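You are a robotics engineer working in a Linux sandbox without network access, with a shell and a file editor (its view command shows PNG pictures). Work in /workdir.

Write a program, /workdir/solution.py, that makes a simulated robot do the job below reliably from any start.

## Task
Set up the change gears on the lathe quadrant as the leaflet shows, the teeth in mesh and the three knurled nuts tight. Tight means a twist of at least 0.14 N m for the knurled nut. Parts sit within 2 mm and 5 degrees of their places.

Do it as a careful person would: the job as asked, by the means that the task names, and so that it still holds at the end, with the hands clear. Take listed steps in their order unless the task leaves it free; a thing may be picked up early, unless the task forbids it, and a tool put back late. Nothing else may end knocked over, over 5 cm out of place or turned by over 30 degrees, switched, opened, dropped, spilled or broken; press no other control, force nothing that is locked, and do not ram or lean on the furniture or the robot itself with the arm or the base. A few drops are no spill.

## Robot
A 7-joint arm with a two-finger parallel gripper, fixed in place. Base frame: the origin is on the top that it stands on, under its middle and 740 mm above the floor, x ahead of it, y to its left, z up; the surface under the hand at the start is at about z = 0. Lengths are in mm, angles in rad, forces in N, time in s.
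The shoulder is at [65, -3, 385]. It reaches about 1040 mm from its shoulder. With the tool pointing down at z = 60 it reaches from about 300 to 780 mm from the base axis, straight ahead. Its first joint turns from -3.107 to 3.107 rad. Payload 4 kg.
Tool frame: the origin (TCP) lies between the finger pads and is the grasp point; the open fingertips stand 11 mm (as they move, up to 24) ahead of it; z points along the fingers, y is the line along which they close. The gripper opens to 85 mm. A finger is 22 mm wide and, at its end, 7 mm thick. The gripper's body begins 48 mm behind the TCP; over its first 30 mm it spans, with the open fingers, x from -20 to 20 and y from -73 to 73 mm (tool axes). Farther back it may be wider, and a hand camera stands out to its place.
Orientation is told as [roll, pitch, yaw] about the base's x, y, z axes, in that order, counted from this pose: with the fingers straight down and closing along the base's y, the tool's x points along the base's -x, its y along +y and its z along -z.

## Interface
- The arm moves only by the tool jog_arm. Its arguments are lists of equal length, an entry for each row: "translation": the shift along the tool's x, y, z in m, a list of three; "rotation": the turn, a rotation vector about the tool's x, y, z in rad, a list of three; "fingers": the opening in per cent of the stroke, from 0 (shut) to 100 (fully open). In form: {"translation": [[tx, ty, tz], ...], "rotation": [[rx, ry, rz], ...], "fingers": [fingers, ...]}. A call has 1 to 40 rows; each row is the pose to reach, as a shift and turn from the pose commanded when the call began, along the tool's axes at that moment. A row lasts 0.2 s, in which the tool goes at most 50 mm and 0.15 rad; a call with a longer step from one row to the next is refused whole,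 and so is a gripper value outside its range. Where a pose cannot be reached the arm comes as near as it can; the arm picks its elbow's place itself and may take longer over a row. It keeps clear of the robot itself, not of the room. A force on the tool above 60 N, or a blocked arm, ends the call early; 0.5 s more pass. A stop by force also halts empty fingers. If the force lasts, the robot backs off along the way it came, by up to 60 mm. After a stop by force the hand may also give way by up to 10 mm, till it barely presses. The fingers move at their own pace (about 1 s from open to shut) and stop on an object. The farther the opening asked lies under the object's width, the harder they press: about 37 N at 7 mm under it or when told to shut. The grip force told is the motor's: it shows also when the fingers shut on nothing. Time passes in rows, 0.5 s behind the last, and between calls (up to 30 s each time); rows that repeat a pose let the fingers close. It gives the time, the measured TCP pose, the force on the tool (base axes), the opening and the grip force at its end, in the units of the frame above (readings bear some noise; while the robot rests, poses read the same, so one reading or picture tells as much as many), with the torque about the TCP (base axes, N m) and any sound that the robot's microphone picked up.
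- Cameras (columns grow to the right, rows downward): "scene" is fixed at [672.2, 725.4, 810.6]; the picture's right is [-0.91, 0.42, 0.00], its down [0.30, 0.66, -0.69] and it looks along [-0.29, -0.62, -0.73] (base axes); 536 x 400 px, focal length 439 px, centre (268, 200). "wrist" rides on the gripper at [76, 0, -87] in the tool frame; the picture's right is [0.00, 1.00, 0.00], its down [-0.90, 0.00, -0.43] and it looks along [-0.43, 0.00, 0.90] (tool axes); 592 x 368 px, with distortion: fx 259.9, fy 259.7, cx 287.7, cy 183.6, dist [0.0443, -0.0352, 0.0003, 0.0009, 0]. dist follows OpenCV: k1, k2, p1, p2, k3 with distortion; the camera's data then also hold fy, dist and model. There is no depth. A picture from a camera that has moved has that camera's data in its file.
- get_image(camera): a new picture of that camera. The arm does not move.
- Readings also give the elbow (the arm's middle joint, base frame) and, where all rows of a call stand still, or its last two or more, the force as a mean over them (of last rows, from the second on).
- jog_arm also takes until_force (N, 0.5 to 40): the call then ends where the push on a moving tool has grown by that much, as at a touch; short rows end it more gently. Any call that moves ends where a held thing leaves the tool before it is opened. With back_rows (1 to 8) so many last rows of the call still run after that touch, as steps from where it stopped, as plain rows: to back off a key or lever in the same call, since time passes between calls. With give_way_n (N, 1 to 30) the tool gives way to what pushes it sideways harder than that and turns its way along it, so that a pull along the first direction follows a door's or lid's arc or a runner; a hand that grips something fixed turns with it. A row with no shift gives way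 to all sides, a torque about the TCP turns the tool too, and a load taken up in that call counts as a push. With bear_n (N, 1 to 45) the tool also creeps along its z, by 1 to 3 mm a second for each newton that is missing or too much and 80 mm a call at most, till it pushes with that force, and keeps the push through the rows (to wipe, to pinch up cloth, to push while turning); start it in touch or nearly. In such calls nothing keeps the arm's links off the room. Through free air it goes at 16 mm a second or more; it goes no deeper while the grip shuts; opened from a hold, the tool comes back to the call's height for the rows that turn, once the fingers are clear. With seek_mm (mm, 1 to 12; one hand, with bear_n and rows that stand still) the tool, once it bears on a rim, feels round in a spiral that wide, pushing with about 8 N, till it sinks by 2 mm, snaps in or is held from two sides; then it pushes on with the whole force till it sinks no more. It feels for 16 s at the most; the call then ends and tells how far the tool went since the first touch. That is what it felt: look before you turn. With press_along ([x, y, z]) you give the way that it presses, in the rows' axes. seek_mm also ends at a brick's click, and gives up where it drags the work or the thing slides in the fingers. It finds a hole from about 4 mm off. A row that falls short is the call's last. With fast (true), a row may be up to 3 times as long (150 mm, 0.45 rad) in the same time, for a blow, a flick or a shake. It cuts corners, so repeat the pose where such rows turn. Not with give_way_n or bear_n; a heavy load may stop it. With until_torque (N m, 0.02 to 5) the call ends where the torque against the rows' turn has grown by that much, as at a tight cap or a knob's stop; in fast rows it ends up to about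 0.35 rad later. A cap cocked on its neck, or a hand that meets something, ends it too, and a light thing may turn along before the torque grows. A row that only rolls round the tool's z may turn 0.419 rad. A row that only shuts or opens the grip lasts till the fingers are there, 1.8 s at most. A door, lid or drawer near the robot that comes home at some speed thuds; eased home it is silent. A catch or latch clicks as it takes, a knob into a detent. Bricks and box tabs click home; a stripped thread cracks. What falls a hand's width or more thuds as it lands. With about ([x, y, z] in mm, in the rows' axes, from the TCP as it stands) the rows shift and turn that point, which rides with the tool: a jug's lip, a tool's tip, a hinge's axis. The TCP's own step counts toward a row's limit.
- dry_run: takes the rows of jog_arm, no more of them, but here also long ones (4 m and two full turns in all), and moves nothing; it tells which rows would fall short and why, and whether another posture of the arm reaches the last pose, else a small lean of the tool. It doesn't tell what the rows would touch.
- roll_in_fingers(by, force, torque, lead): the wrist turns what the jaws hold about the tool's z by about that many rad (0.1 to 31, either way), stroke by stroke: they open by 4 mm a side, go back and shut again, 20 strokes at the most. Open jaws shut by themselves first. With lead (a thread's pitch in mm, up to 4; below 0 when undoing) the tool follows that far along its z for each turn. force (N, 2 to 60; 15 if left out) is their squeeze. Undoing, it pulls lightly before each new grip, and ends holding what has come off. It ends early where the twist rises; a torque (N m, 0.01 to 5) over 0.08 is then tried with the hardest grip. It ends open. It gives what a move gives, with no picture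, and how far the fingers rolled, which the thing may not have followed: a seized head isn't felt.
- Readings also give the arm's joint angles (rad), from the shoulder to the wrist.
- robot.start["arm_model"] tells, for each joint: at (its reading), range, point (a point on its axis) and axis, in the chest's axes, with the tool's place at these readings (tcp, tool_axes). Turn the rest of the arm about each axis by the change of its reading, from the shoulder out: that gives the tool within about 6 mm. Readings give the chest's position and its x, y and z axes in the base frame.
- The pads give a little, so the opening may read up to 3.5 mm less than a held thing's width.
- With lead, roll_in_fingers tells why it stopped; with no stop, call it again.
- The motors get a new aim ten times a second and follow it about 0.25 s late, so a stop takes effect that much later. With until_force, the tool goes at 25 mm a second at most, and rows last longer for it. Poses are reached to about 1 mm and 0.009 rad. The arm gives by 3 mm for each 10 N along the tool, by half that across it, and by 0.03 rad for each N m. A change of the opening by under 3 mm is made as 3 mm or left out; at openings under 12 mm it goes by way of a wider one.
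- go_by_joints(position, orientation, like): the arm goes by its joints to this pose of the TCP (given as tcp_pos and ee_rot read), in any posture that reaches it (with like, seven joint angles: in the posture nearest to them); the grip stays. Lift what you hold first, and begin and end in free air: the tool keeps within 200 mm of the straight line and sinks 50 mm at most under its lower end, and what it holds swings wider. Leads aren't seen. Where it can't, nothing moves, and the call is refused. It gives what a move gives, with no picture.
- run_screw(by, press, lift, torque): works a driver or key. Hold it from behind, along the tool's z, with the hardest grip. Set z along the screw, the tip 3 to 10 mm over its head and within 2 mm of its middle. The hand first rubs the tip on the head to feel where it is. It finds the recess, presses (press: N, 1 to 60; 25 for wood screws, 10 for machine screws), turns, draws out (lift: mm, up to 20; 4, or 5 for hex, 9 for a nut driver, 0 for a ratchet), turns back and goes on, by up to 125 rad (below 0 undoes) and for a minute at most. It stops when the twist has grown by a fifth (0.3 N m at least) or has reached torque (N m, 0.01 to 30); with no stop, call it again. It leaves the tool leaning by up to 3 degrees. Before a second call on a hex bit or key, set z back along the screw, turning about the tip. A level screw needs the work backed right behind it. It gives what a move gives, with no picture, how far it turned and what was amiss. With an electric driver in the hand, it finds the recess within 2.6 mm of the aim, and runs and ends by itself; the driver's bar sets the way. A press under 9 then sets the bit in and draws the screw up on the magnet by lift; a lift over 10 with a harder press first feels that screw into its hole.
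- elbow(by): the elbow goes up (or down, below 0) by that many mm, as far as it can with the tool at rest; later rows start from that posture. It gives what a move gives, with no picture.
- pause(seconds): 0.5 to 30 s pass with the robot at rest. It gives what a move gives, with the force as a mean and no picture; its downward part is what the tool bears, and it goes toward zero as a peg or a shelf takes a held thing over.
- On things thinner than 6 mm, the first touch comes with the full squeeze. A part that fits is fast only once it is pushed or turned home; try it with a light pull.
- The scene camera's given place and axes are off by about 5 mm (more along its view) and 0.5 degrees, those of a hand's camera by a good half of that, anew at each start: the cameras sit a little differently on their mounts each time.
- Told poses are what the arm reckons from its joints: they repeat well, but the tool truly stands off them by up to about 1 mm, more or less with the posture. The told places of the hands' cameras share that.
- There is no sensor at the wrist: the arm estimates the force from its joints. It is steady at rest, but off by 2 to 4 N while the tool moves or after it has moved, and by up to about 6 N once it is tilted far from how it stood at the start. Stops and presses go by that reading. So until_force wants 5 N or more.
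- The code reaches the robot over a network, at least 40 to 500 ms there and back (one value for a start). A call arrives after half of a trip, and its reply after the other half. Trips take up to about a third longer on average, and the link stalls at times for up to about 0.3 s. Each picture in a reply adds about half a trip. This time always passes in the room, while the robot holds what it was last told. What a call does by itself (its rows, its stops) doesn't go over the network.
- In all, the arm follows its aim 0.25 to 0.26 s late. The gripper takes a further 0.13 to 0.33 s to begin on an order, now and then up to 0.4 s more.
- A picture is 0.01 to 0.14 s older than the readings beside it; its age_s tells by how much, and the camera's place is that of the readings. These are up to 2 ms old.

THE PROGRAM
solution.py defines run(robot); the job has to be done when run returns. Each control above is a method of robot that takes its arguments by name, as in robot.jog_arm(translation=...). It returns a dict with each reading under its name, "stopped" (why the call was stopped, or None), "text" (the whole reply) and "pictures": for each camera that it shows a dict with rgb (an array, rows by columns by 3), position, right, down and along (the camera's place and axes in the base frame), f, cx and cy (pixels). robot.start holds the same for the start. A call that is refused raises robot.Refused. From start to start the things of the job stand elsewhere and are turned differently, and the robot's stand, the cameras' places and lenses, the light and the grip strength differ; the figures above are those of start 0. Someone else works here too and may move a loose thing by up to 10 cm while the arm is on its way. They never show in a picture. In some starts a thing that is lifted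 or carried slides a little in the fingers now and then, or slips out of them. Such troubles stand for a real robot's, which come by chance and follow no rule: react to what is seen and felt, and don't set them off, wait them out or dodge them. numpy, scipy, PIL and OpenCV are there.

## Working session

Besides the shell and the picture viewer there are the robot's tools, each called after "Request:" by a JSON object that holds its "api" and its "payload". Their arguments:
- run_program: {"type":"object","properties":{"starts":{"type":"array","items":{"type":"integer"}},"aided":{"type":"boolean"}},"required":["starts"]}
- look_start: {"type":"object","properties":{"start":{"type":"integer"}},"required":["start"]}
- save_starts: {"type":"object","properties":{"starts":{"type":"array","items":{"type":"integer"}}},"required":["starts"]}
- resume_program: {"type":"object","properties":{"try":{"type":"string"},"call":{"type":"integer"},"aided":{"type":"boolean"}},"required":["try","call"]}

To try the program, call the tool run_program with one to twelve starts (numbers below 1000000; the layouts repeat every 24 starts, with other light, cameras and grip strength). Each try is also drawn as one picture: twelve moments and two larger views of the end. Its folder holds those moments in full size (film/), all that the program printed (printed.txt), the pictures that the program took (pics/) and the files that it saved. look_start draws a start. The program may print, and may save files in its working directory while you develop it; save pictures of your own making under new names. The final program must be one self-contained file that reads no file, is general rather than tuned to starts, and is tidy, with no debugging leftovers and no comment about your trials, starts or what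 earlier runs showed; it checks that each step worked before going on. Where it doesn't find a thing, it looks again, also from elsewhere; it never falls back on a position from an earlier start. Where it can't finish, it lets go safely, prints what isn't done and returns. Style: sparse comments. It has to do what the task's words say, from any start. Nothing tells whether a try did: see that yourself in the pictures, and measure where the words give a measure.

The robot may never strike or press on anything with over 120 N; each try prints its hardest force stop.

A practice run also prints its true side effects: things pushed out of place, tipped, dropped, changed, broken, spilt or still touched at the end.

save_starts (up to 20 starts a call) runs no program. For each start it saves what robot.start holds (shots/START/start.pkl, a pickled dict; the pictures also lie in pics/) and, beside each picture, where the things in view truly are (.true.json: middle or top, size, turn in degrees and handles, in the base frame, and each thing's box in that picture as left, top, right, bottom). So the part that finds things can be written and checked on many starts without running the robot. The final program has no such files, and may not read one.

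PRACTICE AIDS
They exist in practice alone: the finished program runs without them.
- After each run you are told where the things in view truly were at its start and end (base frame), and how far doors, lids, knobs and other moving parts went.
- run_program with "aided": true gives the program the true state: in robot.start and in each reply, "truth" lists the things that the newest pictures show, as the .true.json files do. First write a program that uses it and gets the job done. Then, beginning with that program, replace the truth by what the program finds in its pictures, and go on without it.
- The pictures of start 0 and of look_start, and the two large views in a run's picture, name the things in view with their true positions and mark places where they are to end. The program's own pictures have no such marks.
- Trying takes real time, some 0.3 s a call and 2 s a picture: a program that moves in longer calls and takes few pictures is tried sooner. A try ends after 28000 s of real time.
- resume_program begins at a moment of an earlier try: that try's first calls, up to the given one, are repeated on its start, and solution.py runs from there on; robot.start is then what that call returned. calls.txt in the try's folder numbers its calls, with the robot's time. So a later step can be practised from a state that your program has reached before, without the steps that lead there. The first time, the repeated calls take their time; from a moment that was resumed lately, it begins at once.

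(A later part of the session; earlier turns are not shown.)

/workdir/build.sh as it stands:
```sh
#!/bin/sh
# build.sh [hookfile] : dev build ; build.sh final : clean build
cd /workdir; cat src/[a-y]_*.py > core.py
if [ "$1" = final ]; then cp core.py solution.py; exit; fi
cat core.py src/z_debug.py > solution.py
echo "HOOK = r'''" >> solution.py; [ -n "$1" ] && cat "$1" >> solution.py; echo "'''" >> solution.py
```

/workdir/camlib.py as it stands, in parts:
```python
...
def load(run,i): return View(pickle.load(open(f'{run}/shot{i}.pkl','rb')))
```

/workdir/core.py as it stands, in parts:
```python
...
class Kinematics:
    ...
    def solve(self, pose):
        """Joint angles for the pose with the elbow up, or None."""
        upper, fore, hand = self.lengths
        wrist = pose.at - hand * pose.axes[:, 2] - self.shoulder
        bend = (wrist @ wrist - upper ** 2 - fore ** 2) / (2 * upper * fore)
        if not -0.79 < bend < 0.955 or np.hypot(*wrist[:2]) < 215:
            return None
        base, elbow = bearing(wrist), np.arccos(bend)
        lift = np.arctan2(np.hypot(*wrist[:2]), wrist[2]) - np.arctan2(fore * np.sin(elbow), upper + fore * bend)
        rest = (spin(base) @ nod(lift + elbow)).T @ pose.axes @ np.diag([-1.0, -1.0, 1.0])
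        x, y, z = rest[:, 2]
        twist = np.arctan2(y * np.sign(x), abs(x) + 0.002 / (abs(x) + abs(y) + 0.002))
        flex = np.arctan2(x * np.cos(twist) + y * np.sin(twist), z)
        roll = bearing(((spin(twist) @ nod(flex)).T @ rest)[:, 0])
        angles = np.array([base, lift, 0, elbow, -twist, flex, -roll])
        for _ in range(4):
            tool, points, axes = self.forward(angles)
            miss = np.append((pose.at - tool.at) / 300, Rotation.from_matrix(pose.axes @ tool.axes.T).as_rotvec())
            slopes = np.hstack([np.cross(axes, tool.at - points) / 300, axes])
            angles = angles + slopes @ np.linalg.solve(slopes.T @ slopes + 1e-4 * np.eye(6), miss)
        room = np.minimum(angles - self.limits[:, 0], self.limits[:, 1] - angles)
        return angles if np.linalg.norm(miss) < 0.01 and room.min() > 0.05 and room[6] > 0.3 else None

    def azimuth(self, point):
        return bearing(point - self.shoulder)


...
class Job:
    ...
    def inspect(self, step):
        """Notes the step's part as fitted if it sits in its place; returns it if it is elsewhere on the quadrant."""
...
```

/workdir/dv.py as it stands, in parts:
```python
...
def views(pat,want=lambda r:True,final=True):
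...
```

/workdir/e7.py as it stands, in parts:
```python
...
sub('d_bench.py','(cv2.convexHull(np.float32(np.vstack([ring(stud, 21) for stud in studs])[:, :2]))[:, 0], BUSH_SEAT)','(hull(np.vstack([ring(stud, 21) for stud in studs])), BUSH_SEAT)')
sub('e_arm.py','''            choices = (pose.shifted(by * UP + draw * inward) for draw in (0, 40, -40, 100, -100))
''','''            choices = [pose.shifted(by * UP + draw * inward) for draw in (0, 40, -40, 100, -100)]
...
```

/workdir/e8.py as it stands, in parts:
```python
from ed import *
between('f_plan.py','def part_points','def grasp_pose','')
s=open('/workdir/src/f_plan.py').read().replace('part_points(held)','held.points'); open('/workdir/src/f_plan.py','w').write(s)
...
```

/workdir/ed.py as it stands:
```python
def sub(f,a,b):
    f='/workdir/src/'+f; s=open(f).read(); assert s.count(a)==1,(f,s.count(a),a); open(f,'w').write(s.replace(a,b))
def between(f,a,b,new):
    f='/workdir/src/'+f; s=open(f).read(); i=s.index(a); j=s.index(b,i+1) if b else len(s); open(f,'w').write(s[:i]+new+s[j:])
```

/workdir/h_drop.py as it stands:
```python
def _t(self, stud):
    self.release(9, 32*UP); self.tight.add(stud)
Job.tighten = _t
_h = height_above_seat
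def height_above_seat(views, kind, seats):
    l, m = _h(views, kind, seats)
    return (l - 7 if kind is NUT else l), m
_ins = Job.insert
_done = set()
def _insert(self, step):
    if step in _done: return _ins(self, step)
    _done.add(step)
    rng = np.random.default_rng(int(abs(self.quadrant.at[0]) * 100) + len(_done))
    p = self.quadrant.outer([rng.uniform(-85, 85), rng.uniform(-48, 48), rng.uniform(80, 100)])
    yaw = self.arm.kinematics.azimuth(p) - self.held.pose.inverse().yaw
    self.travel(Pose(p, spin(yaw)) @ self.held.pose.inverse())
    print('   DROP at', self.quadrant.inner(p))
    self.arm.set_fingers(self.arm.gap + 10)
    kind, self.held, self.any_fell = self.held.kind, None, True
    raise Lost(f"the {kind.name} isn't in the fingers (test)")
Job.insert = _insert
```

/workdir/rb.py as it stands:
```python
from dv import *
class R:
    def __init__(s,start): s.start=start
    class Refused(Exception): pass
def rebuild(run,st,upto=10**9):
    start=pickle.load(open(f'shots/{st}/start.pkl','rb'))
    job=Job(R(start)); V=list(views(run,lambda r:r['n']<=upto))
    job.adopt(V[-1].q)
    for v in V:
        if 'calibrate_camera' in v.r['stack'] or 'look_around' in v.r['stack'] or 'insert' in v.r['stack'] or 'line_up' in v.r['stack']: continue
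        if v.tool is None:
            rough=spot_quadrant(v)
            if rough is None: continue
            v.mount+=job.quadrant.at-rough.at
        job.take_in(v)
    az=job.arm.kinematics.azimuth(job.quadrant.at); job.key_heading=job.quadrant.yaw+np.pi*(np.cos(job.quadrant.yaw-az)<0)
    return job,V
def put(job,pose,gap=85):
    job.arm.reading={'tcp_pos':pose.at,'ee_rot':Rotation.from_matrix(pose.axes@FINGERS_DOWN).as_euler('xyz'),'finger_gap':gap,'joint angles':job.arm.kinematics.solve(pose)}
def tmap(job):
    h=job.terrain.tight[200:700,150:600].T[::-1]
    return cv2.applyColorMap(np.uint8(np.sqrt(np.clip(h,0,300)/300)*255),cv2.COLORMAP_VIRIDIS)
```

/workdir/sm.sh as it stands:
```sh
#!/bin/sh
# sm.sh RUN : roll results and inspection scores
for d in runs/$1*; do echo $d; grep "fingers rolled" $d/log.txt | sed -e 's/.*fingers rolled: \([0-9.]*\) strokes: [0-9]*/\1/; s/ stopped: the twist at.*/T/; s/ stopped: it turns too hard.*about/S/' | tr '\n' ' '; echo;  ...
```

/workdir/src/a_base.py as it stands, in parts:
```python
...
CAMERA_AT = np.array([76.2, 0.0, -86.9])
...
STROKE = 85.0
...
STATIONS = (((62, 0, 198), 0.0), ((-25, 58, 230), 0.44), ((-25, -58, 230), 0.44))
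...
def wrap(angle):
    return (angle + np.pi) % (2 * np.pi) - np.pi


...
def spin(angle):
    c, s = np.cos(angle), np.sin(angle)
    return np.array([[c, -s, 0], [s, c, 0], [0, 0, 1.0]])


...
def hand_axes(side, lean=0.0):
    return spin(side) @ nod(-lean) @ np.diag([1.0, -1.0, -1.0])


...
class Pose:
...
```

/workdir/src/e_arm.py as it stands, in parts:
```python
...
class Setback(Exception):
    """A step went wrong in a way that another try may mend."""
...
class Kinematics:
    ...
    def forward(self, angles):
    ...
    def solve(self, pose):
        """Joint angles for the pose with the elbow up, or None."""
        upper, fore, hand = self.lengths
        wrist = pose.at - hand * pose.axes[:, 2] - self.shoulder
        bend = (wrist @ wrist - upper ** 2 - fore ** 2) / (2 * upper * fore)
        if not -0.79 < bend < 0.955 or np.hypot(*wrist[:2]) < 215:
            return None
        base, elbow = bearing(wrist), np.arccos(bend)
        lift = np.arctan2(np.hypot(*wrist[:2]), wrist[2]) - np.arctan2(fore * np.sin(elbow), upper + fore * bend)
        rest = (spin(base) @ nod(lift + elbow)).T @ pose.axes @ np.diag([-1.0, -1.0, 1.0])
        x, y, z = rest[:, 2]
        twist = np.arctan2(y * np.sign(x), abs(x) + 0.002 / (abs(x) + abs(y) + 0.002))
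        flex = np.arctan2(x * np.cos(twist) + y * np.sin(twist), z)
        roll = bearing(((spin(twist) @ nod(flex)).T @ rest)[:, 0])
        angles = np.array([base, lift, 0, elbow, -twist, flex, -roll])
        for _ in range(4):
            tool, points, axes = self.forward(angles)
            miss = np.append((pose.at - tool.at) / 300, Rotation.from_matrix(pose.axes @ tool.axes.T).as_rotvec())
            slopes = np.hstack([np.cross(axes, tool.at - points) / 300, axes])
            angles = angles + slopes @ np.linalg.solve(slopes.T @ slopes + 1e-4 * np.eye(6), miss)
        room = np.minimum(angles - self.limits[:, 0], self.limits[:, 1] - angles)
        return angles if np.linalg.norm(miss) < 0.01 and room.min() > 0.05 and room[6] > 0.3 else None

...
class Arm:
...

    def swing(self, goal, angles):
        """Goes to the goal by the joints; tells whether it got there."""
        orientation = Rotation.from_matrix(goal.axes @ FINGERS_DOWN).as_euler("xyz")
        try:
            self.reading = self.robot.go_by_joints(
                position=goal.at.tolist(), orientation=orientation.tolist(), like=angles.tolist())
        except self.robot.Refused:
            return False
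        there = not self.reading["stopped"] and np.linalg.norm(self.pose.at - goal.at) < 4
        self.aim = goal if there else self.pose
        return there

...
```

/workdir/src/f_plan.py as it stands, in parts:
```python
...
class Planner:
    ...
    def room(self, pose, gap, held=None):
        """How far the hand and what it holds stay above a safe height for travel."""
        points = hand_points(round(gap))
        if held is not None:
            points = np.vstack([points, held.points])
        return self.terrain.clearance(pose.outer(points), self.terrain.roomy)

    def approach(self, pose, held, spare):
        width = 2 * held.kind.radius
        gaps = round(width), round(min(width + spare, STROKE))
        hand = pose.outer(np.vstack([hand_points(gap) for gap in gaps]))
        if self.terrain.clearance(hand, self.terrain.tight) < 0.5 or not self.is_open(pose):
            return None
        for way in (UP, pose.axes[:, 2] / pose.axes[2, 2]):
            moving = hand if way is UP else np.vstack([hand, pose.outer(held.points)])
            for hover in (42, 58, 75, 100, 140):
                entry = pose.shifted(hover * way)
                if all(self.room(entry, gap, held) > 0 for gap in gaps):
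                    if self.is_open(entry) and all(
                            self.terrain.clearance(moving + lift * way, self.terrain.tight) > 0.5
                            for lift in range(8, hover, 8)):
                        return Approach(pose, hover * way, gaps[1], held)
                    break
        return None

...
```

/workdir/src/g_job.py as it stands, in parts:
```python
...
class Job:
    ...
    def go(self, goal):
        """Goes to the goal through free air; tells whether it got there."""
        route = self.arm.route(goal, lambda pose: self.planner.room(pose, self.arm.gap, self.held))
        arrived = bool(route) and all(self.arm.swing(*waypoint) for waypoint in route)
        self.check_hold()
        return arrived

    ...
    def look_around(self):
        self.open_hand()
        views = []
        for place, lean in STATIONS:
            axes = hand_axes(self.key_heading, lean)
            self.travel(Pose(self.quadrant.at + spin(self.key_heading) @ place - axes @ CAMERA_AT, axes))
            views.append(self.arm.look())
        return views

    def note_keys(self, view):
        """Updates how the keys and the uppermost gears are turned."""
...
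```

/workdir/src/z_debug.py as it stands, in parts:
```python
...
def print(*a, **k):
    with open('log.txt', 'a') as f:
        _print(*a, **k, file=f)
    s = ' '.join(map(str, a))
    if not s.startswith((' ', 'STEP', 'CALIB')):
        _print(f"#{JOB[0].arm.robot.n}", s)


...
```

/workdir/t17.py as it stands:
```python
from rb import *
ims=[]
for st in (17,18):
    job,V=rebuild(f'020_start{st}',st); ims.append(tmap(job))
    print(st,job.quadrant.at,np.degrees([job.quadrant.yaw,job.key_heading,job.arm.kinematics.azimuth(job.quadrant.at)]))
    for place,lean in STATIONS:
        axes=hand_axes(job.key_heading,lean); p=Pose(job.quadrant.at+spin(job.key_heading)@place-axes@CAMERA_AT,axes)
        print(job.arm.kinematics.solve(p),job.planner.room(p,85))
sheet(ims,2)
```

View /workdir/v/a.png

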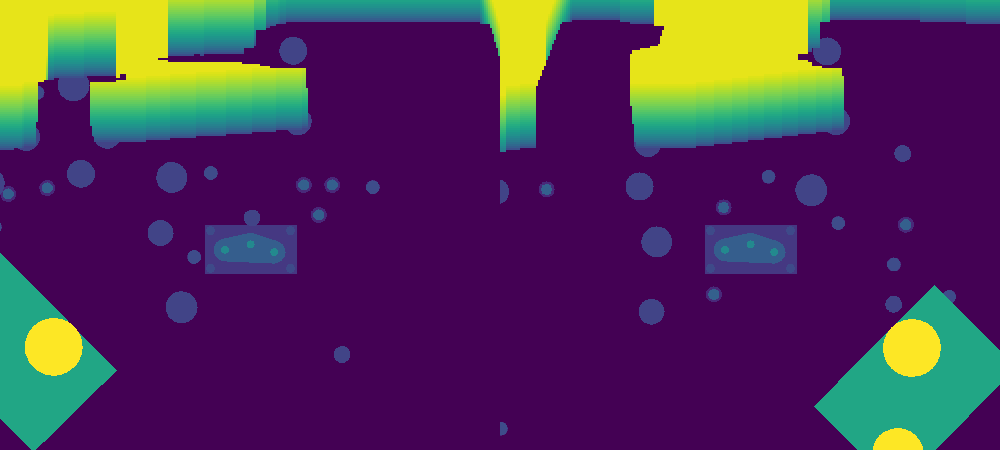

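```bash
cd /workdir && python3 - <<'E'
from ed import *
sub('e_arm.py','np.hypot(*wrist[:2]) < 215','np.hypot(*wrist[:2]) < 190')
sub('e_arm.py','def swing(self, goal, angles):','def swing(self, goal, angles, splits=2):')
sub('e_arm.py','''        except self.robot.Refused:
            return False
''','''        except self.robot.Refused:
            middle = (self.reading["joint angles"] + angles) / 2
            halves = (self.kinematics.forward(middle)[0], middle), (goal, angles)
            return splits > 0 and all(self.swing(*half, splits - 1) for half in halves)
''')
sub('f_plan.py','''if all(self.room(entry, gap, held) > 0 for gap in gaps):''','''if all(self.room(entry, gap, held) > 0 for gap in (*gaps, STROKE)):''')
between('g_job.py','''        for place, lean in STATIONS:''','''            views.append''','''        for place, lean in STATIONS:
            eye = self.quadrant.at + spin(self.key_heading) @ place
            choices = (hand_axes(self.key_heading, lean + change) for change in (0, -0.15, 0.15, -0.3, 0.3))
            poses = (Pose(eye - axes @ CAMERA_AT, axes) for axes in choices)
            if not any(self.go(pose) for pose in poses if self.planner.room(pose, STROKE) > 0):
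                raise Setback("the quadrant can't be seen from close by")
''')
E
sh build.sh; cat fake.py; python3 t17.py
```

```text
# offline stand-in for planning checks: plans every pick of every layout with true places
from dv import *
import json,time,sys
Q=pickle.load(open('Q.pkl','rb'))
for s in map(int,sys.argv[1:]) if sys.argv[1:] else range(24):
    k=s if s in Q else s+24
    d=pickle.load(open(f'shots/{k}/start.pkl','rb')); q=Pose(Q[k][0],spin(Q[k][1])); T=json.load(open(f'shots/{k}/pics/000_scene.true.json'))['things']
    kin=Kinematics(d); ter=Terrain(q); pl=Planner(kin,ter); ter.learn(View(d['pictures']['scene'],np.zeros(3)))
    parts=[Part(kk,Pose(np.array([*t['centre'][:2],0.]),spin(np.radians(t['yaw'])))) for t in T for kk in KINDS if kk.name==t['name']]
    K=q.yaw+np.pi*(np.cos(q.yaw-kin.azimuth(q.at))<0); fitted=[]; out=[]; t0=time.time()
    for kind,stud,seat in STEPS:
        c=[p for p in parts if p.kind is kind]
        if not c: continue
        p=c[0]; ter.draw(q,parts+fitted); v=next(pl.vantages(p.pose.at,175,0),None); parts.remove(p); ter.draw(q,parts+fitted)
        goal=Pose(q.outer([*STUDS[stud],seat]),spin(K)); a=pl.direct_grasp(p,goal); o=kind.name[:3]
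        if v is None: o+='NOVIEW'
        if a: o+='' if kind is NUT else f'{np.degrees(wrap(a.pose.yaw-p.pose.yaw)):.0f}'
        else:
            a=pl.staging_grasp(p,goal); o+=f'[S{np.degrees(np.arccos(-a.pose.axes[2,2])):.0f}]' if a else f'[FAIL{q.inner(p.pose.at)[:2].round()}]'
        out.append(o); fitted.append(Part(kind,goal))
    print(s,*out,round(time.time()-t0,1))
17 [ 476.94 -138.15    0.  ] [-44.66 -44.66 -18.33]
[-0.31  0.73 -0.    1.93  0.    0.48 -0.47] 65.09095413045382
[ 0.11  0.69  0.    2.27 -1.26 -0.35  0.41] 30.27470655149324
None 30.27470655149324
18 [427.58  88.72   0.  ] [-135.06   44.94   13.55]
[ 0.21  0.66 -0.    2.13  0.    0.35  0.57] 65.09095413045382
None 30.27470655149324
[-0.31  0.68 -0.    2.39  1.25 -0.41 -0.17] 32.617373609356235
```

```bash
cd /workdir && cat > t18.py <<'E'
from rb import *
Q=pickle.load(open('Q.pkl','rb'))
for s in range(24):
    k=s if s in Q else s+24
    d=pickle.load(open(f'shots/{k}/start.pkl','rb')); q=Pose(Q[k][0],spin(Q[k][1])); kin=Kinematics(d)
    K=q.yaw+np.pi*(np.cos(q.yaw-kin.azimuth(q.at))<0); out=[]
    for place,lean in STATIONS[1:]:
        for ch in (0,-0.15,-0.3):
            axes=hand_axes(K,lean+ch); p=Pose(q.at+spin(K)@place-axes@CAMERA_AT,axes)
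            w=p.at-kin.lengths[2]*axes[:,2]-kin.shoulder; a=kin.solve(p)
            out.append(f"{np.hypot(*w[:2]):.0f}{'' if a is not None else 'X'}")
    print(s,round(np.degrees(wrap(K-kin.azimuth(q.at)))),out)
print(kin.limits,kin.lengths)
E
python3 t18.py
```

```text
0 21 ['194X', '219X', '247X', '263', '282', '305']
1 -25 ['456', '477', '500', '388', '412', '439']
2 -35 ['359', '373', '390', '264', '282', '304']
3 -22 ['419', '441', '465', '357', '382', '410']
4 -29 ['368', '386', '406', '286', '308', '333']
5 -30 ['417', '434', '455', '335', '356', '381']
6 -27 ['315', '332', '352', '233X', '256X', '282']
7 -26 ['412', '431', '454', '340', '364', '390']
8 -26 ['382', '401', '423', '307', '331', '357']
9 -29 ['411', '430', '451', '333', '355', '381']
10 -29 ['422', '440', '461', '343', '365', '390']
11 -28 ['418', '437', '458', '341', '363', '389']
12 -23 ['407', '427', '451', '340', '365', '392']
13 -36 ['392', '407', '424', '298', '316', '338']
14 -18 ['435', '458', '484', '383', '409', '438']
15 -25 ['450', '470', '494', '382', '406', '433']
16 -26 ['438', '458', '481', '368', '391', '418']
17 -29 ['329', '346', '366', '244X', '266', '291']
18 31 ['189X', '209X', '232X', '283', '297', '314']
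19 -24 ['420', '440', '463', '352', '376', '403']
20 -27 ['409', '428', '450', '333', '356', '383']
21 22 ['203X', '228X', '256', '275', '294', '316']
22 -35 ['356', '370', '388', '261', '280', '303']
23 -28 ['413', '431', '453', '336', '359', '385']
[[-3.05  3.05]
 [-2.2   2.2 ]
 [-3.05  3.05]
 [ 0.03  2.53]
 [-3.05  3.05]
 [-2.04  2.04]
 [-3.05  3.05]] [420.78 314.35 309.5 ]
```

```bash
cd /workdir && cat > t19.py <<'E'
from rb import *
import inspect,textwrap,core
src=textwrap.dedent(inspect.getsource(Kinematics.solve)).replace("        angles = angles + slopes","        print(angles,np.linalg.norm(miss).round(4))\n        angles = angles + slopes").replace("    base, elbow","    print('bend',bend)\n    base, elbow").replace("    if not -0.79","    print(bend,wrist)\n    if not -0.79")
exec(src,core.__dict__); Kinematics.solve=core.solve
Q=pickle.load(open('Q.pkl','rb'))
for s,i in ((17,2),(18,1)):
    k=s if s in Q else s+24
    d=pickle.load(open(f'shots/{k}/start.pkl','rb')); q=Pose(Q[k][0],spin(Q[k][1])); kin=Kinematics(d)
    K=q.yaw+np.pi*(np.cos(q.yaw-kin.azimuth(q.at))<0)
    place,lean=STATIONS[i]
    axes=hand_axes(K,lean); p=Pose(q.at+spin(K)@place-axes@CAMERA_AT,axes)
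    print(kin.solve(p))
E
python3 t19.py
```

```text
-0.8162005957894446 [241.15 -40.2   14.24]
None
-0.9074516178480327 [188.64  -4.37  14.24]
None
```

```bash
cd /workdir && python3 - <<'E'
from ed import *
between('a_base.py','# Where the camera stands','\n\n@dataclass(frozen','''# Where the camera stands to inspect the quadrant: how far aside, how high, and the hand's possible leans.
STATIONS = ((0, 198, (0.0, 0.2)), (58, 230, (0.44, 0.22, 0.0)), (-58, 230, (0.44, 0.22, 0.0)))
''')
between('g_job.py','''        for place, lean in STATIONS:''','''            if not any(self.go(pose)''','''        frame = Pose(self.quadrant.at, spin(self.key_heading))
        for aside, height, leans in STATIONS:
            poses = [frame @ Pose(np.array([62 - 198 * lean, aside, height]), hand_axes(0, lean)) @ Pose(-CAMERA_AT)
                     for lean in leans]
''')
E
cat > t18.py <<'E'
from rb import *
Q=pickle.load(open('Q.pkl','rb'))
for s in range(24):
    k=s if s in Q else s+24
    d=pickle.load(open(f'shots/{k}/start.pkl','rb')); q=Pose(Q[k][0],spin(Q[k][1])); kin=Kinematics(d)
    K=q.yaw+np.pi*(np.cos(q.yaw-kin.azimuth(q.at))<0); out=[]
    frame=Pose(q.at,spin(K))
    for aside,height,leans in STATIONS:
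        for lean in leans:
            a=kin.solve(frame @ Pose(np.array([62 - 198 * lean, aside, height]), hand_axes(0, lean)) @ Pose(-CAMERA_AT))
            out.append('X' if a is None else f'{a[3]:.2f}')
    if 'X' in out or s==1: print(s,out)
E
sh build.sh; python3 t18.py; python3 fake.py
```

```text
0 ['2.09', '2.34', 'X', '2.42', '2.14', '2.46', '2.26', '2.00']
1 ['1.38', '1.68', '1.83', '1.58', '1.24', '2.07', '1.80', '1.46']
6 ['1.97', '2.21', '2.30', '2.11', '1.86', 'X', '2.32', '2.04']
17 ['1.94', '2.18', '2.26', '2.07', '1.82', 'X', '2.29', '2.02']
18 ['2.14', '2.36', 'X', '2.48', '2.22', '2.40', '2.24', '2.02']
21 ['2.06', '2.31', 'X', '2.40', '2.11', '2.43', '2.22', '1.97']
0 key0 key[S35] key[S12] bla-6 bri-7 red-30 yel0 bro-3 red[S24] knu knu knu 2.0
1 key0 key[S24] key0 bla-6 bri[S12] red0 yel0 bro[S0] red[S12] knu knu[S24] knu[S35] 1.6
2 key0 key0 key0 bla-6 bri-7 red0 yel0 bro-3 red0 knu knu knu 0.5
3 key0 key0 key0 bla-6 bri[S0] red[S35] yel-33 bro-30 red0 knu knu knu[S35] 1.6
4 key0 key0 key-40 bla-6 bri-7 red[S0] yel0 bro-3 red0 knu[S24] knu knu 0.8
5 key[S24] key0 key0 bla[S0] bri-7 red0 yel[S24] bro-3 red[S12] knu knu knu 0.8
6 key[S24] key0 key20 bla-6 bri-7 red0 yel0 bro[S12] red0 knu knu knu 0.7
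7 key0 key[S35] key0 bla-6 bri-7 red0 yel0 bro-30 red0 knu knu knu[S35] 1.1
8 key-10 key0 key[S12] bla-6 bri22 red[S12] yel0 bro-3 red[S24] knu knu[FAIL[ 85. -14.]] knu 2.1
9 key0 key0 key[FAIL[217. 283.]] bla-6 bri-7 red0 yel[S12] bro[S0] red0 knu[S12] knu knu[S35] 2.3
10 key0 key0 key0 bla-6 bri-7 red[S24] yel0 bro-3 red[S24] knu[S12] knu knu 1.2
11 key0 key[S24] key0 bla-6 bri-7 red0 yel-49 bro-3 red0 knu knu[S12] knu[S35] 1.2
12 key0 key0 key-20 bla-6 bri-7 red[S12] yel-16 bro-3 red[S24] knu knu knu[S24] 1.3
13 key0 key0 key-10 bla6 bri-7 red[S24] yel33 bro[S0] red[S24] knu knu knu 1.4
14 key0 key[S12] key[S35] bla-6 bri22 red-10 yel0 bro-30 red0 knu knu[S24] knu[S24] 1.4
15 key0 key0 key20 bla-6 bri-7 red[S43] yel-33 bro-3 red-10 knu knu knu[S12] 1.3
16 key0 key[S24] key[S50] bla-6 bri7 red-10 yel-33 bro-3 red0 knu knu knu 1.5
17 key0 key0 key20 bla-6 bri-7 red-30 yel0 bro[S0] red0 knu knu knu 0.5
18 key[S12] key-30 key0 bla-6 bri-7 red0 yel0 bro-3 red[S35] knu knu[S24] knu 1.4
19 key0 key0 key10 bla-6 bri-7 red[S0] yel0 bro[S0] red[S0] knu[S12] knu knu 0.8
20 key0 key0 key0 bla-6 bri22 red0 yel[S12] bro-3 red[S12] knu[S35] knu knu[S12] 1.2
21 key0 key[S12] key[S35] bla-6 bri22 red0 yel-33 bro-3 red0 knu knu knu 1.0
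22 key0 key0 key[S12] bla-6 bri-7 red[S12] yel0 bro-3 red0 knu knu knu 0.7
23 key0 key0 key[S12] bla-6 bri-7 red0 yel0 bro-3 red0 knu[S24] knu knu 0.9
```

Request:
{"api": "run_program", "payload": {"starts": [17,18,21,22,23], "aided": true}}

```text
start 17: the program ran to its end; ended at 1446 s after 360 calls; force stops 0; side effects: none; picture: runs/021_start17/film.png
truly, at the start (base frame, mm): keyed bush middle [622.0, -180.0, 14.0], turned 33.0 degrees; keyed bush middle [645.0, -121.0, 14.0], turned 69.0 degrees; keyed bush middle [687.0, -161.0, 14.0], turned 176.0 degrees; bright steel gear middle [343.0, 207.0, 6.0], turned 104.0 degrees; black iron gear middle [296.0, -127.0, 6.0], turned -148.0 degrees; yellow brass gear middle [373.0, 11.0, 6.0], turned -49.0 degrees; brown fiber gear middle [467.0, 75.0, 6.0], turned 53.0 degrees; red spacing collar middle [523.0, -94.0, 6.0], turned -93.0 degrees; red spacing collar middle [458.0, -417.0, 6.0], turned -111.0 degrees; knurled nut middle [738.0, -222.0, 8.0], turned 142.0 degrees; knurled nut middle [385.0, -69.0, 8.0], turned 121.0 degrees; knurled nut middle [527.0, 25.0, 8.0], turned 120.0 degrees
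truly, at the end (base frame, mm): bright steel gear middle [440.0, -102.0, 36.0], turned -55.0 degrees; black iron gear middle [484.0, -131.0, 36.0], turned -46.0 degrees; yellow brass gear middle [484.0, -130.0, 48.0], turned -43.0 degrees; brown fiber gear middle [507.0, -174.0, 48.0], turned -40.0 degrees; red spacing collar middle [440.0, -102.0, 48.0], turned -53.0 degrees; knurled nut middle [507.0, -175.0, 63.0], turned 139.0 degrees; knurled nut middle [440.0, -102.0, 63.0], turned 118.0 degrees; knurled nut middle [484.0, -131.0, 63.0], turned 91.0 degrees; change gear leaflet middle [630.0, 160.0, 133.0], turned -41.0 degrees
#125 the bright steel gear isn't in the fingers; trying again

start 18: the program ran to its end; ended at 1415 s after 382 calls; force stops 0; side effects: none; picture: runs/021_start18/film.png
truly, at the start (base frame, mm): keyed bush middle [243.0, -166.0, 14.0], turned 22.0 degrees; keyed bush middle [523.0, 63.0, 14.0], turned -172.0 degrees; keyed bush middle [412.0, 203.0, 14.0], turned 22.0 degrees; bright steel gear middle [674.0, 155.0, 6.0], turned 153.0 degrees; black iron gear middle [427.0, -81.0, 6.0], turned 47.0 degrees; yellow brass gear middle [479.0, 316.0, 6.0], turned 13.0 degrees; brown fiber gear middle [569.0, 210.0, 6.0], turned -34.0 degrees; red spacing collar middle [349.0, -264.0, 6.0], turned 56.0 degrees; red spacing collar middle [147.0, -37.0, 6.0], turned 76.0 degrees; knurled nut middle [339.0, -75.0, 8.0], turned -50.0 degrees; knurled nut middle [204.0, -95.0, 8.0], turned -152.0 degrees; knurled nut middle [503.0, -42.0, 8.0], turned 79.0 degrees; carbon vane middle [680.0, 412.0, 18.0], turned -135.0 degrees
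truly, at the end (base frame, mm): bright steel gear middle [463.0, 125.0, 36.0], turned 45.0 degrees; black iron gear middle [435.0, 81.0, 36.0], turned 48.0 degrees; yellow brass gear middle [434.0, 81.0, 48.0], turned 49.0 degrees; brown fiber gear middle [391.0, 59.0, 48.0], turned 44.0 degrees; red spacing collar middle [463.0, 125.0, 48.0], turned 46.0 degrees; knurled nut middle [435.0, 81.0, 63.0], turned -23.0 degrees; knurled nut middle [391.0, 59.0, 63.0], turned -96.0 degrees; knurled nut middle [463.0, 125.0, 63.0], turned 103.0 degrees; change gear leaflet middle [666.0, -115.0, 133.0], turned -128.0 degrees

start 21: the program ran to its end; ended at 1638 s after 416 calls; force stops 0; side effects: none; picture: runs/021_start21/film.png
truly, at the start (base frame, mm): keyed bush middle [364.0, 202.0, 14.0], turned 103.0 degrees; keyed bush middle [145.0, 276.0, 14.0], turned 48.0 degrees; keyed bush middle [194.0, -5.0, 14.0], turned -100.0 degrees; bright steel gear middle [223.0, 596.0, 6.0], turned -92.0 degrees; black iron gear middle [154.0, 457.0, 6.0], turned 54.0 degrees; yellow brass gear middle [270.0, 482.0, 6.0], turned -111.0 degrees; brown fiber gear middle [342.0, 570.0, 6.0], turned -169.0 degrees; red spacing collar middle [320.0, 30.0, 6.0], turned -101.0 degrees; red spacing collar middle [296.0, 253.0, 6.0], turned 148.0 degrees; knurled nut middle [356.0, 377.0, 8.0], turned 120.0 degrees; knurled nut middle [396.0, 492.0, 8.0], turned -95.0 degrees; knurled nut middle [296.0, 108.0, 8.0], turned -143.0 degrees; change gear leaflet middle [553.0, 261.0, 133.0], turned -92.0 degrees; pump dowel middle [275.0, 772.0, 29.0], turned 180.0 degrees; carbon vane middle [227.0, 772.0, 18.0], turned -90.0 degrees; brass thumb nut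 middle [360.0, 770.0, 11.0], turned 180.0 degrees
truly, at the end (base frame, mm): bright steel gear middle [239.0, 416.0, 36.0], turned 80.0 degrees; black iron gear middle [250.0, 365.0, 36.0], turned 89.0 degrees; yellow brass gear middle [250.0, 365.0, 48.0], turned 91.0 degrees; brown fiber gear middle [234.0, 318.0, 48.0], turned 89.0 degrees; red spacing collar middle [239.0, 417.0, 48.0], turned 80.0 degrees; knurled nut middle [239.0, 416.0, 63.0], turned 138.0 degrees; knurled nut middle [250.0, 365.0, 63.0], turned -88.0 degrees; knurled nut middle [235.0, 318.0, 63.0], turned -76.0 degrees; change gear leaflet middle [553.0, 261.0, 133.0], turned -92.0 degrees
#41 the keyed bush isn't in the fingers; trying again
#176 the bright steel gear isn't in the fingers; trying again
#250 the yellow brass gear isn't in the fingers; trying again

start 22: the program ran to its end; ended at 1324 s after 350 calls; force stops 0; side effects: none; picture: runs/021_start22/film.png
truly, at the start (base frame, mm): keyed bush middle [581.0, 209.0, 14.0], turned -60.0 degrees; keyed bush middle [314.0, 357.0, 14.0], turned 93.0 degrees; keyed bush middle [693.0, 429.0, 14.0], turned -156.0 degrees; bright steel gear middle [257.0, 244.0, 6.0], turned 10.0 degrees; black iron gear middle [408.0, 73.0, 6.0], turned 31.0 degrees; yellow brass gear middle [309.0, 114.0, 6.0], turned 56.0 degrees; brown fiber gear middle [522.0, 377.0, 6.0], turned 45.0 degrees; red spacing collar middle [775.0, 137.0, 6.0], turned -72.0 degrees; red spacing collar middle [636.0, 226.0, 6.0], turned 44.0 degrees; knurled nut middle [623.0, 402.0, 8.0], turned -57.0 degrees; knurled nut middle [689.0, 127.0, 8.0], turned -161.0 degrees; knurled nut middle [481.0, 52.0, 8.0], turned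 84.0 degrees; change gear leaflet middle [412.0, 554.0, 133.0], turned 2.0 degrees
truly, at the end (base frame, mm): bright steel gear middle [383.0, 239.0, 36.0], turned 3.0 degrees; black iron gear middle [435.0, 250.0, 36.0], turned 1.0 degrees; yellow brass gear middle [435.0, 250.0, 48.0], turned 0.0 degrees; brown fiber gear middle [482.0, 235.0, 48.0], turned 7.0 degrees; red spacing collar middle [384.0, 239.0, 48.0], turned 0.0 degrees; knurled nut middle [435.0, 250.0, 63.0], turned -61.0 degrees; knurled nut middle [482.0, 235.0, 63.0], turned -143.0 degrees; knurled nut middle [384.0, 239.0, 63.0], turned 109.0 degrees; change gear leaflet middle [412.0, 554.0, 133.0], turned 2.0 degrees; hex drive shaft middle [-20.0, 275.0, 53.0], turned 0.0 degrees; vane holder middle [-20.0, 235.0, 7.0], turned 0.0 degrees

start 23: the program ran to its end; ended at 1413 s after 368 calls; force stops 0; side effects: none; picture: runs/021_start23/film.png
truly, at the start (base frame, mm): keyed bush middle [404.0, 203.0, 14.0], turned -101.0 degrees; keyed bush middle [742.0, 94.0, 14.0], turned 108.0 degrees; keyed bush middle [794.0, 286.0, 14.0], turned 157.0 degrees; bright steel gear middle [338.0, 294.0, 6.0], turned 33.0 degrees; black iron gear middle [603.0, 134.0, 6.0], turned 55.0 degrees; yellow brass gear middle [515.0, 364.0, 6.0], turned 139.0 degrees; brown fiber gear middle [386.0, 20.0, 6.0], turned -79.0 degrees; red spacing collar middle [523.0, 156.0, 6.0], turned -30.0 degrees; red spacing collar middle [683.0, 347.0, 6.0], turned -96.0 degrees; knurled nut middle [883.0, 202.0, 8.0], turned -130.0 degrees; knurled nut middle [681.0, 268.0, 8.0], turned 6.0 degrees; knurled nut middle [608.0, 310.0, 8.0], turned -134.0 degrees
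truly, at the end (base frame, mm): bright steel gear middle [484.0, 239.0, 36.0], turned 3.0 degrees; black iron gear middle [535.0, 250.0, 36.0], turned 1.0 degrees; yellow brass gear middle [535.0, 250.0, 48.0], turned 1.0 degrees; brown fiber gear middle [582.0, 235.0, 48.0], turned -6.0 degrees; red spacing collar middle [484.0, 239.0, 48.0], turned 3.0 degrees; knurled nut middle [582.0, 235.0, 63.0], turned -119.0 degrees; knurled nut middle [535.0, 250.0, 63.0], turned 11.0 degrees; knurled nut middle [484.0, 239.0, 63.0], turned -171.0 degrees; change gear leaflet middle [594.0, 570.0, 133.0], turned 2.0 degrees; vane holder middle [80.0, 235.0, 7.0], turned 0.0 degrees
```

```bash
cd /workdir; sh sm.sh 021 | grep -v runs | awk 'NR%2==0'; sh build.sh h_drop.py
```

```text
0:0.63 0:0.65 1:0.6 -2:0.56 7:0.64 19:0.12 -1:0.72 0:0.49 -2:0.5 -2:0.59 -1:0.59 0:0.65 -1:0.66 -1:0.66 
0:0.63 1:0.64 -1:0.65 -1:0.56 -1:0.72 -1:0.47 -1:0.54 -1:0.67 -1:0.66 -1:0.66 -1:0.68 -1:0.68 
2:0.28 0:0.63 1:0.64 0:0.65 -2:0.52 18:0.08 -2:0.69 0:0.48 1:0.11 -2:0.51 -1:0.59 0:0.56 -1:0.61 -1:0.66 -1:0.65 
0:0.63 0:0.64 0:0.62 -2:0.5 0:0.63 0:0.54 -2:0.5 -1:0.59 0:0.56 0:0.64 -1:0.66 -1:0.67 
0:0.64 0:0.63 0:0.6 -2:0.47 -1:0.59 -1:0.49 -2:0.5 -2:0.55 -1:0.56 0:0.61 -1:0.64 -1:0.63 
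```

Request:
{"api": "run_program", "payload": {"starts": [3,6], "aided": true}}

```text
start 3: the program ran to its end; ended at 1109 s after 1103 calls; force stops 0; side effects: vp nut1 tipped; vp nut1 was pushed out of place; picture: runs/022_start3/film.png
truly, at the start (base frame, mm): keyed bush middle [114.0, 575.0, 14.0], turned -48.0 degrees; keyed bush middle [466.0, 514.0, 14.0], turned -94.0 degrees; keyed bush middle [390.0, 483.0, 14.0], turned 61.0 degrees; bright steel gear middle [-1.0, 495.0, 6.0], turned 165.0 degrees; black iron gear middle [285.0, 389.0, 6.0], turned -19.0 degrees; yellow brass gear middle [59.0, 321.0, 6.0], turned -129.0 degrees; brown fiber gear middle [123.0, 420.0, 6.0], turned -95.0 degrees; red spacing collar middle [456.0, 808.0, 6.0], turned 35.0 degrees; red spacing collar middle [411.0, 617.0, 6.0], turned 2.0 degrees; knurled nut middle [326.0, 623.0, 8.0], turned -177.0 degrees; knurled nut middle [200.0, 620.0, 8.0], turned -104.0 degrees; knurled nut middle [520.0, 725.0, 8.0], turned -34.0 degrees; pump dowel middle [-69.0, 250.0, 29.0], turned -45.0 degrees
truly, at the end (base frame, mm): keyed bush middle [412.0, 353.0, 12.0], turned 158.0 degrees; keyed bush middle [237.0, 520.0, 40.0], turned 45.0 degrees; keyed bush middle [208.0, 476.0, 40.0], turned 45.0 degrees; bright steel gear middle [-1.0, 495.0, 6.0], turned 165.0 degrees; black iron gear middle [285.0, 389.0, 6.0], turned -19.0 degrees; yellow brass gear middle [59.0, 321.0, 6.0], turned -129.0 degrees; brown fiber gear middle [123.0, 420.0, 6.0], turned -95.0 degrees; red spacing collar middle [456.0, 808.0, 6.0], turned 35.0 degrees; red spacing collar middle [415.0, 618.0, 6.0], turned 11.0 degrees; knurled nut middle [326.0, 623.0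, 8.0], turned -177.0 degrees; knurled nut middle [200.0, 620.0, 8.0], turned -104.0 degrees; knurled nut middle [520.0, 725.0, 8.0], turned -34.0 degrees; hex drive shaft middle [-103.0, 216.0, 53.0], turned 45.0 degrees; brass thumb nut middle [-195.0, 244.0, 11.0], turned -45.0 degrees; pump dowel middle [-137.0, 182.0, 29.0], turned -45.0 degrees; pump dowel middle [-69.0, 250.0, 29.0], turned -45.0 degrees
#29 the keyed bush isn't in the fingers (test); trying again
#62 the keyed bush isn't in the fingers; trying again
#110 the keyed bush isn't in the fingers (test); trying again
#156 found no way there; trying again
#167 found no way there; trying again
#180 found no way there; trying again
#192 found no way there; trying again
#204 found no way there; trying again
#221 the keyed bush isn't in the fingers; trying again
#242 found no way there; trying again
#250 found no way there; trying again
#258 found no way there; trying again
#266 found no way there; trying again
#274 found no way there; trying again
#283 found no way there; trying again
#291 found no way there; trying again
#299 found no way there; trying again
#308 found no way there; trying again
#316 found no way there; trying again
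#324 found no way there; trying again
#333 found no way there; trying again
#341 found no way there; trying again
#349 found no way there; trying again
#349 Stopped: the keyed bush wouldn't go on. Not fitted: keyed bush (right stud), black iron gear (middle stud), bright steel gear (left stud), red spacing collar (right stud), yellow brass gear (middle stud), brown fiber gear (right stud), red spacing collar (left stud), knurled nut (left stud), knurled nut (middle stud), knurled nut (right stud).

start 6: the program ran to its end; ended at 1997 s after 800 calls; force stops 0; side effects: none; picture: runs/022_start6/film.png
truly, at the start (base frame, mm): keyed bush middle [814.0, -288.0, 14.0], turned 68.0 degrees; keyed bush middle [444.0, -394.0, 14.0], turned 31.0 degrees; keyed bush middle [631.0, -307.0, 14.0], turned 161.0 degrees; bright steel gear middle [614.0, -161.0, 6.0], turned -100.0 degrees; black iron gear middle [382.0, -195.0, 6.0], turned 83.0 degrees; yellow brass gear middle [415.0, 82.0, 6.0], turned -124.0 degrees; brown fiber gear middle [293.0, -64.0, 6.0], turned 109.0 degrees; red spacing collar middle [555.0, -266.0, 6.0], turned 179.0 degrees; red spacing collar middle [518.0, 15.0, 6.0], turned 92.0 degrees; knurled nut middle [395.0, -32.0, 8.0], turned -104.0 degrees; knurled nut middle [596.0, -80.0, 8.0], turned -111.0 degrees; knurled nut middle [416.0, -278.0, 8.0], turned 64.0 degrees
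truly, at the end (base frame, mm): keyed bush middle [484.0, -131.0, 40.0], turned -50.0 degrees; keyed bush middle [507.0, -175.0, 40.0], turned -57.0 degrees; bright steel gear middle [440.0, -102.0, 36.0], turned -47.0 degrees; black iron gear middle [484.0, -131.0, 36.0], turned -52.0 degrees; yellow brass gear middle [484.0, -131.0, 48.0], turned -50.0 degrees; brown fiber gear middle [507.0, -175.0, 48.0], turned -61.0 degrees; red spacing collar middle [441.0, -102.0, 48.0], turned -46.0 degrees; knurled nut middle [440.0, -102.0, 70.0], turned -114.0 degrees; knurled nut middle [396.0, -135.0, 13.0], turned 72.0 degrees; knurled nut middle [484.0, -131.0, 70.0], turned 165.0 degrees; pump dowel middle [214.0, 175.0, 29.0], turned -135.0 degrees; change gear leaflet middle [748.0, 58.0, 133.0], turned -47.0 degrees; hex drive shaft middle [180.0, 209.0, 53.0], turned -45.0 degrees; vane holder middle [152.0, 180.0, 7.0], turned -45.0 degrees
#44 the keyed bush isn't in the fingers (test); trying again
#89 the keyed bush isn't in the fingers (test); trying again
#136 the keyed bush isn't in the fingers (test); trying again
#182 the black iron gear isn't in the fingers (test); trying again
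#229 the bright steel gear isn't in the fingers; trying again
#296 the red spacing collar isn't in the fingers (test); trying again
#364 the yellow brass gear isn't in the fingers (test); trying again
#424 the brown fiber gear isn't in the fingers (test); trying again
#488 the red spacing collar isn't in the fingers (test); trying again
#566 the knurled nut isn't in the fingers (test); trying again
#610 the knurled nut isn't in the fingers (test); trying again
#674 the knurled nut isn't in the fingers (test); trying again
#690 the knurled nut isn't where it was; trying again
#696 the knurled nut isn't where it was; trying again
#702 the knurled nut isn't where it was; trying again
#708 the knurled nut isn't where it was; trying again
#714 the knurled nut isn't where it was; trying again
#720 the knurled nut isn't where it was; trying again
#726 the knurled nut isn't where it was; trying again
#732 the knurled nut isn't where it was; trying again
#738 the knurled nut isn't where it was; trying again
#744 the knurled nut isn't where it was; trying again
#750 the knurled nut isn't where it was; trying again
#756 the knurled nut isn't where it was; trying again
#762 the knurled nut isn't where it was; trying again
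#768 the knurled nut isn't where it was; trying again
#774 the knurled nut isn't where it was; trying again
#780 the knurled nut isn't where it was; trying again
#786 the knurled nut isn't where it was; trying again
#792 the knurled nut isn't where it was; trying again
#798 the knurled nut isn't where it was; trying again
#798 Stopped: the knurled nut wouldn't go on. Not fitted: knurled nut (right stud).
```

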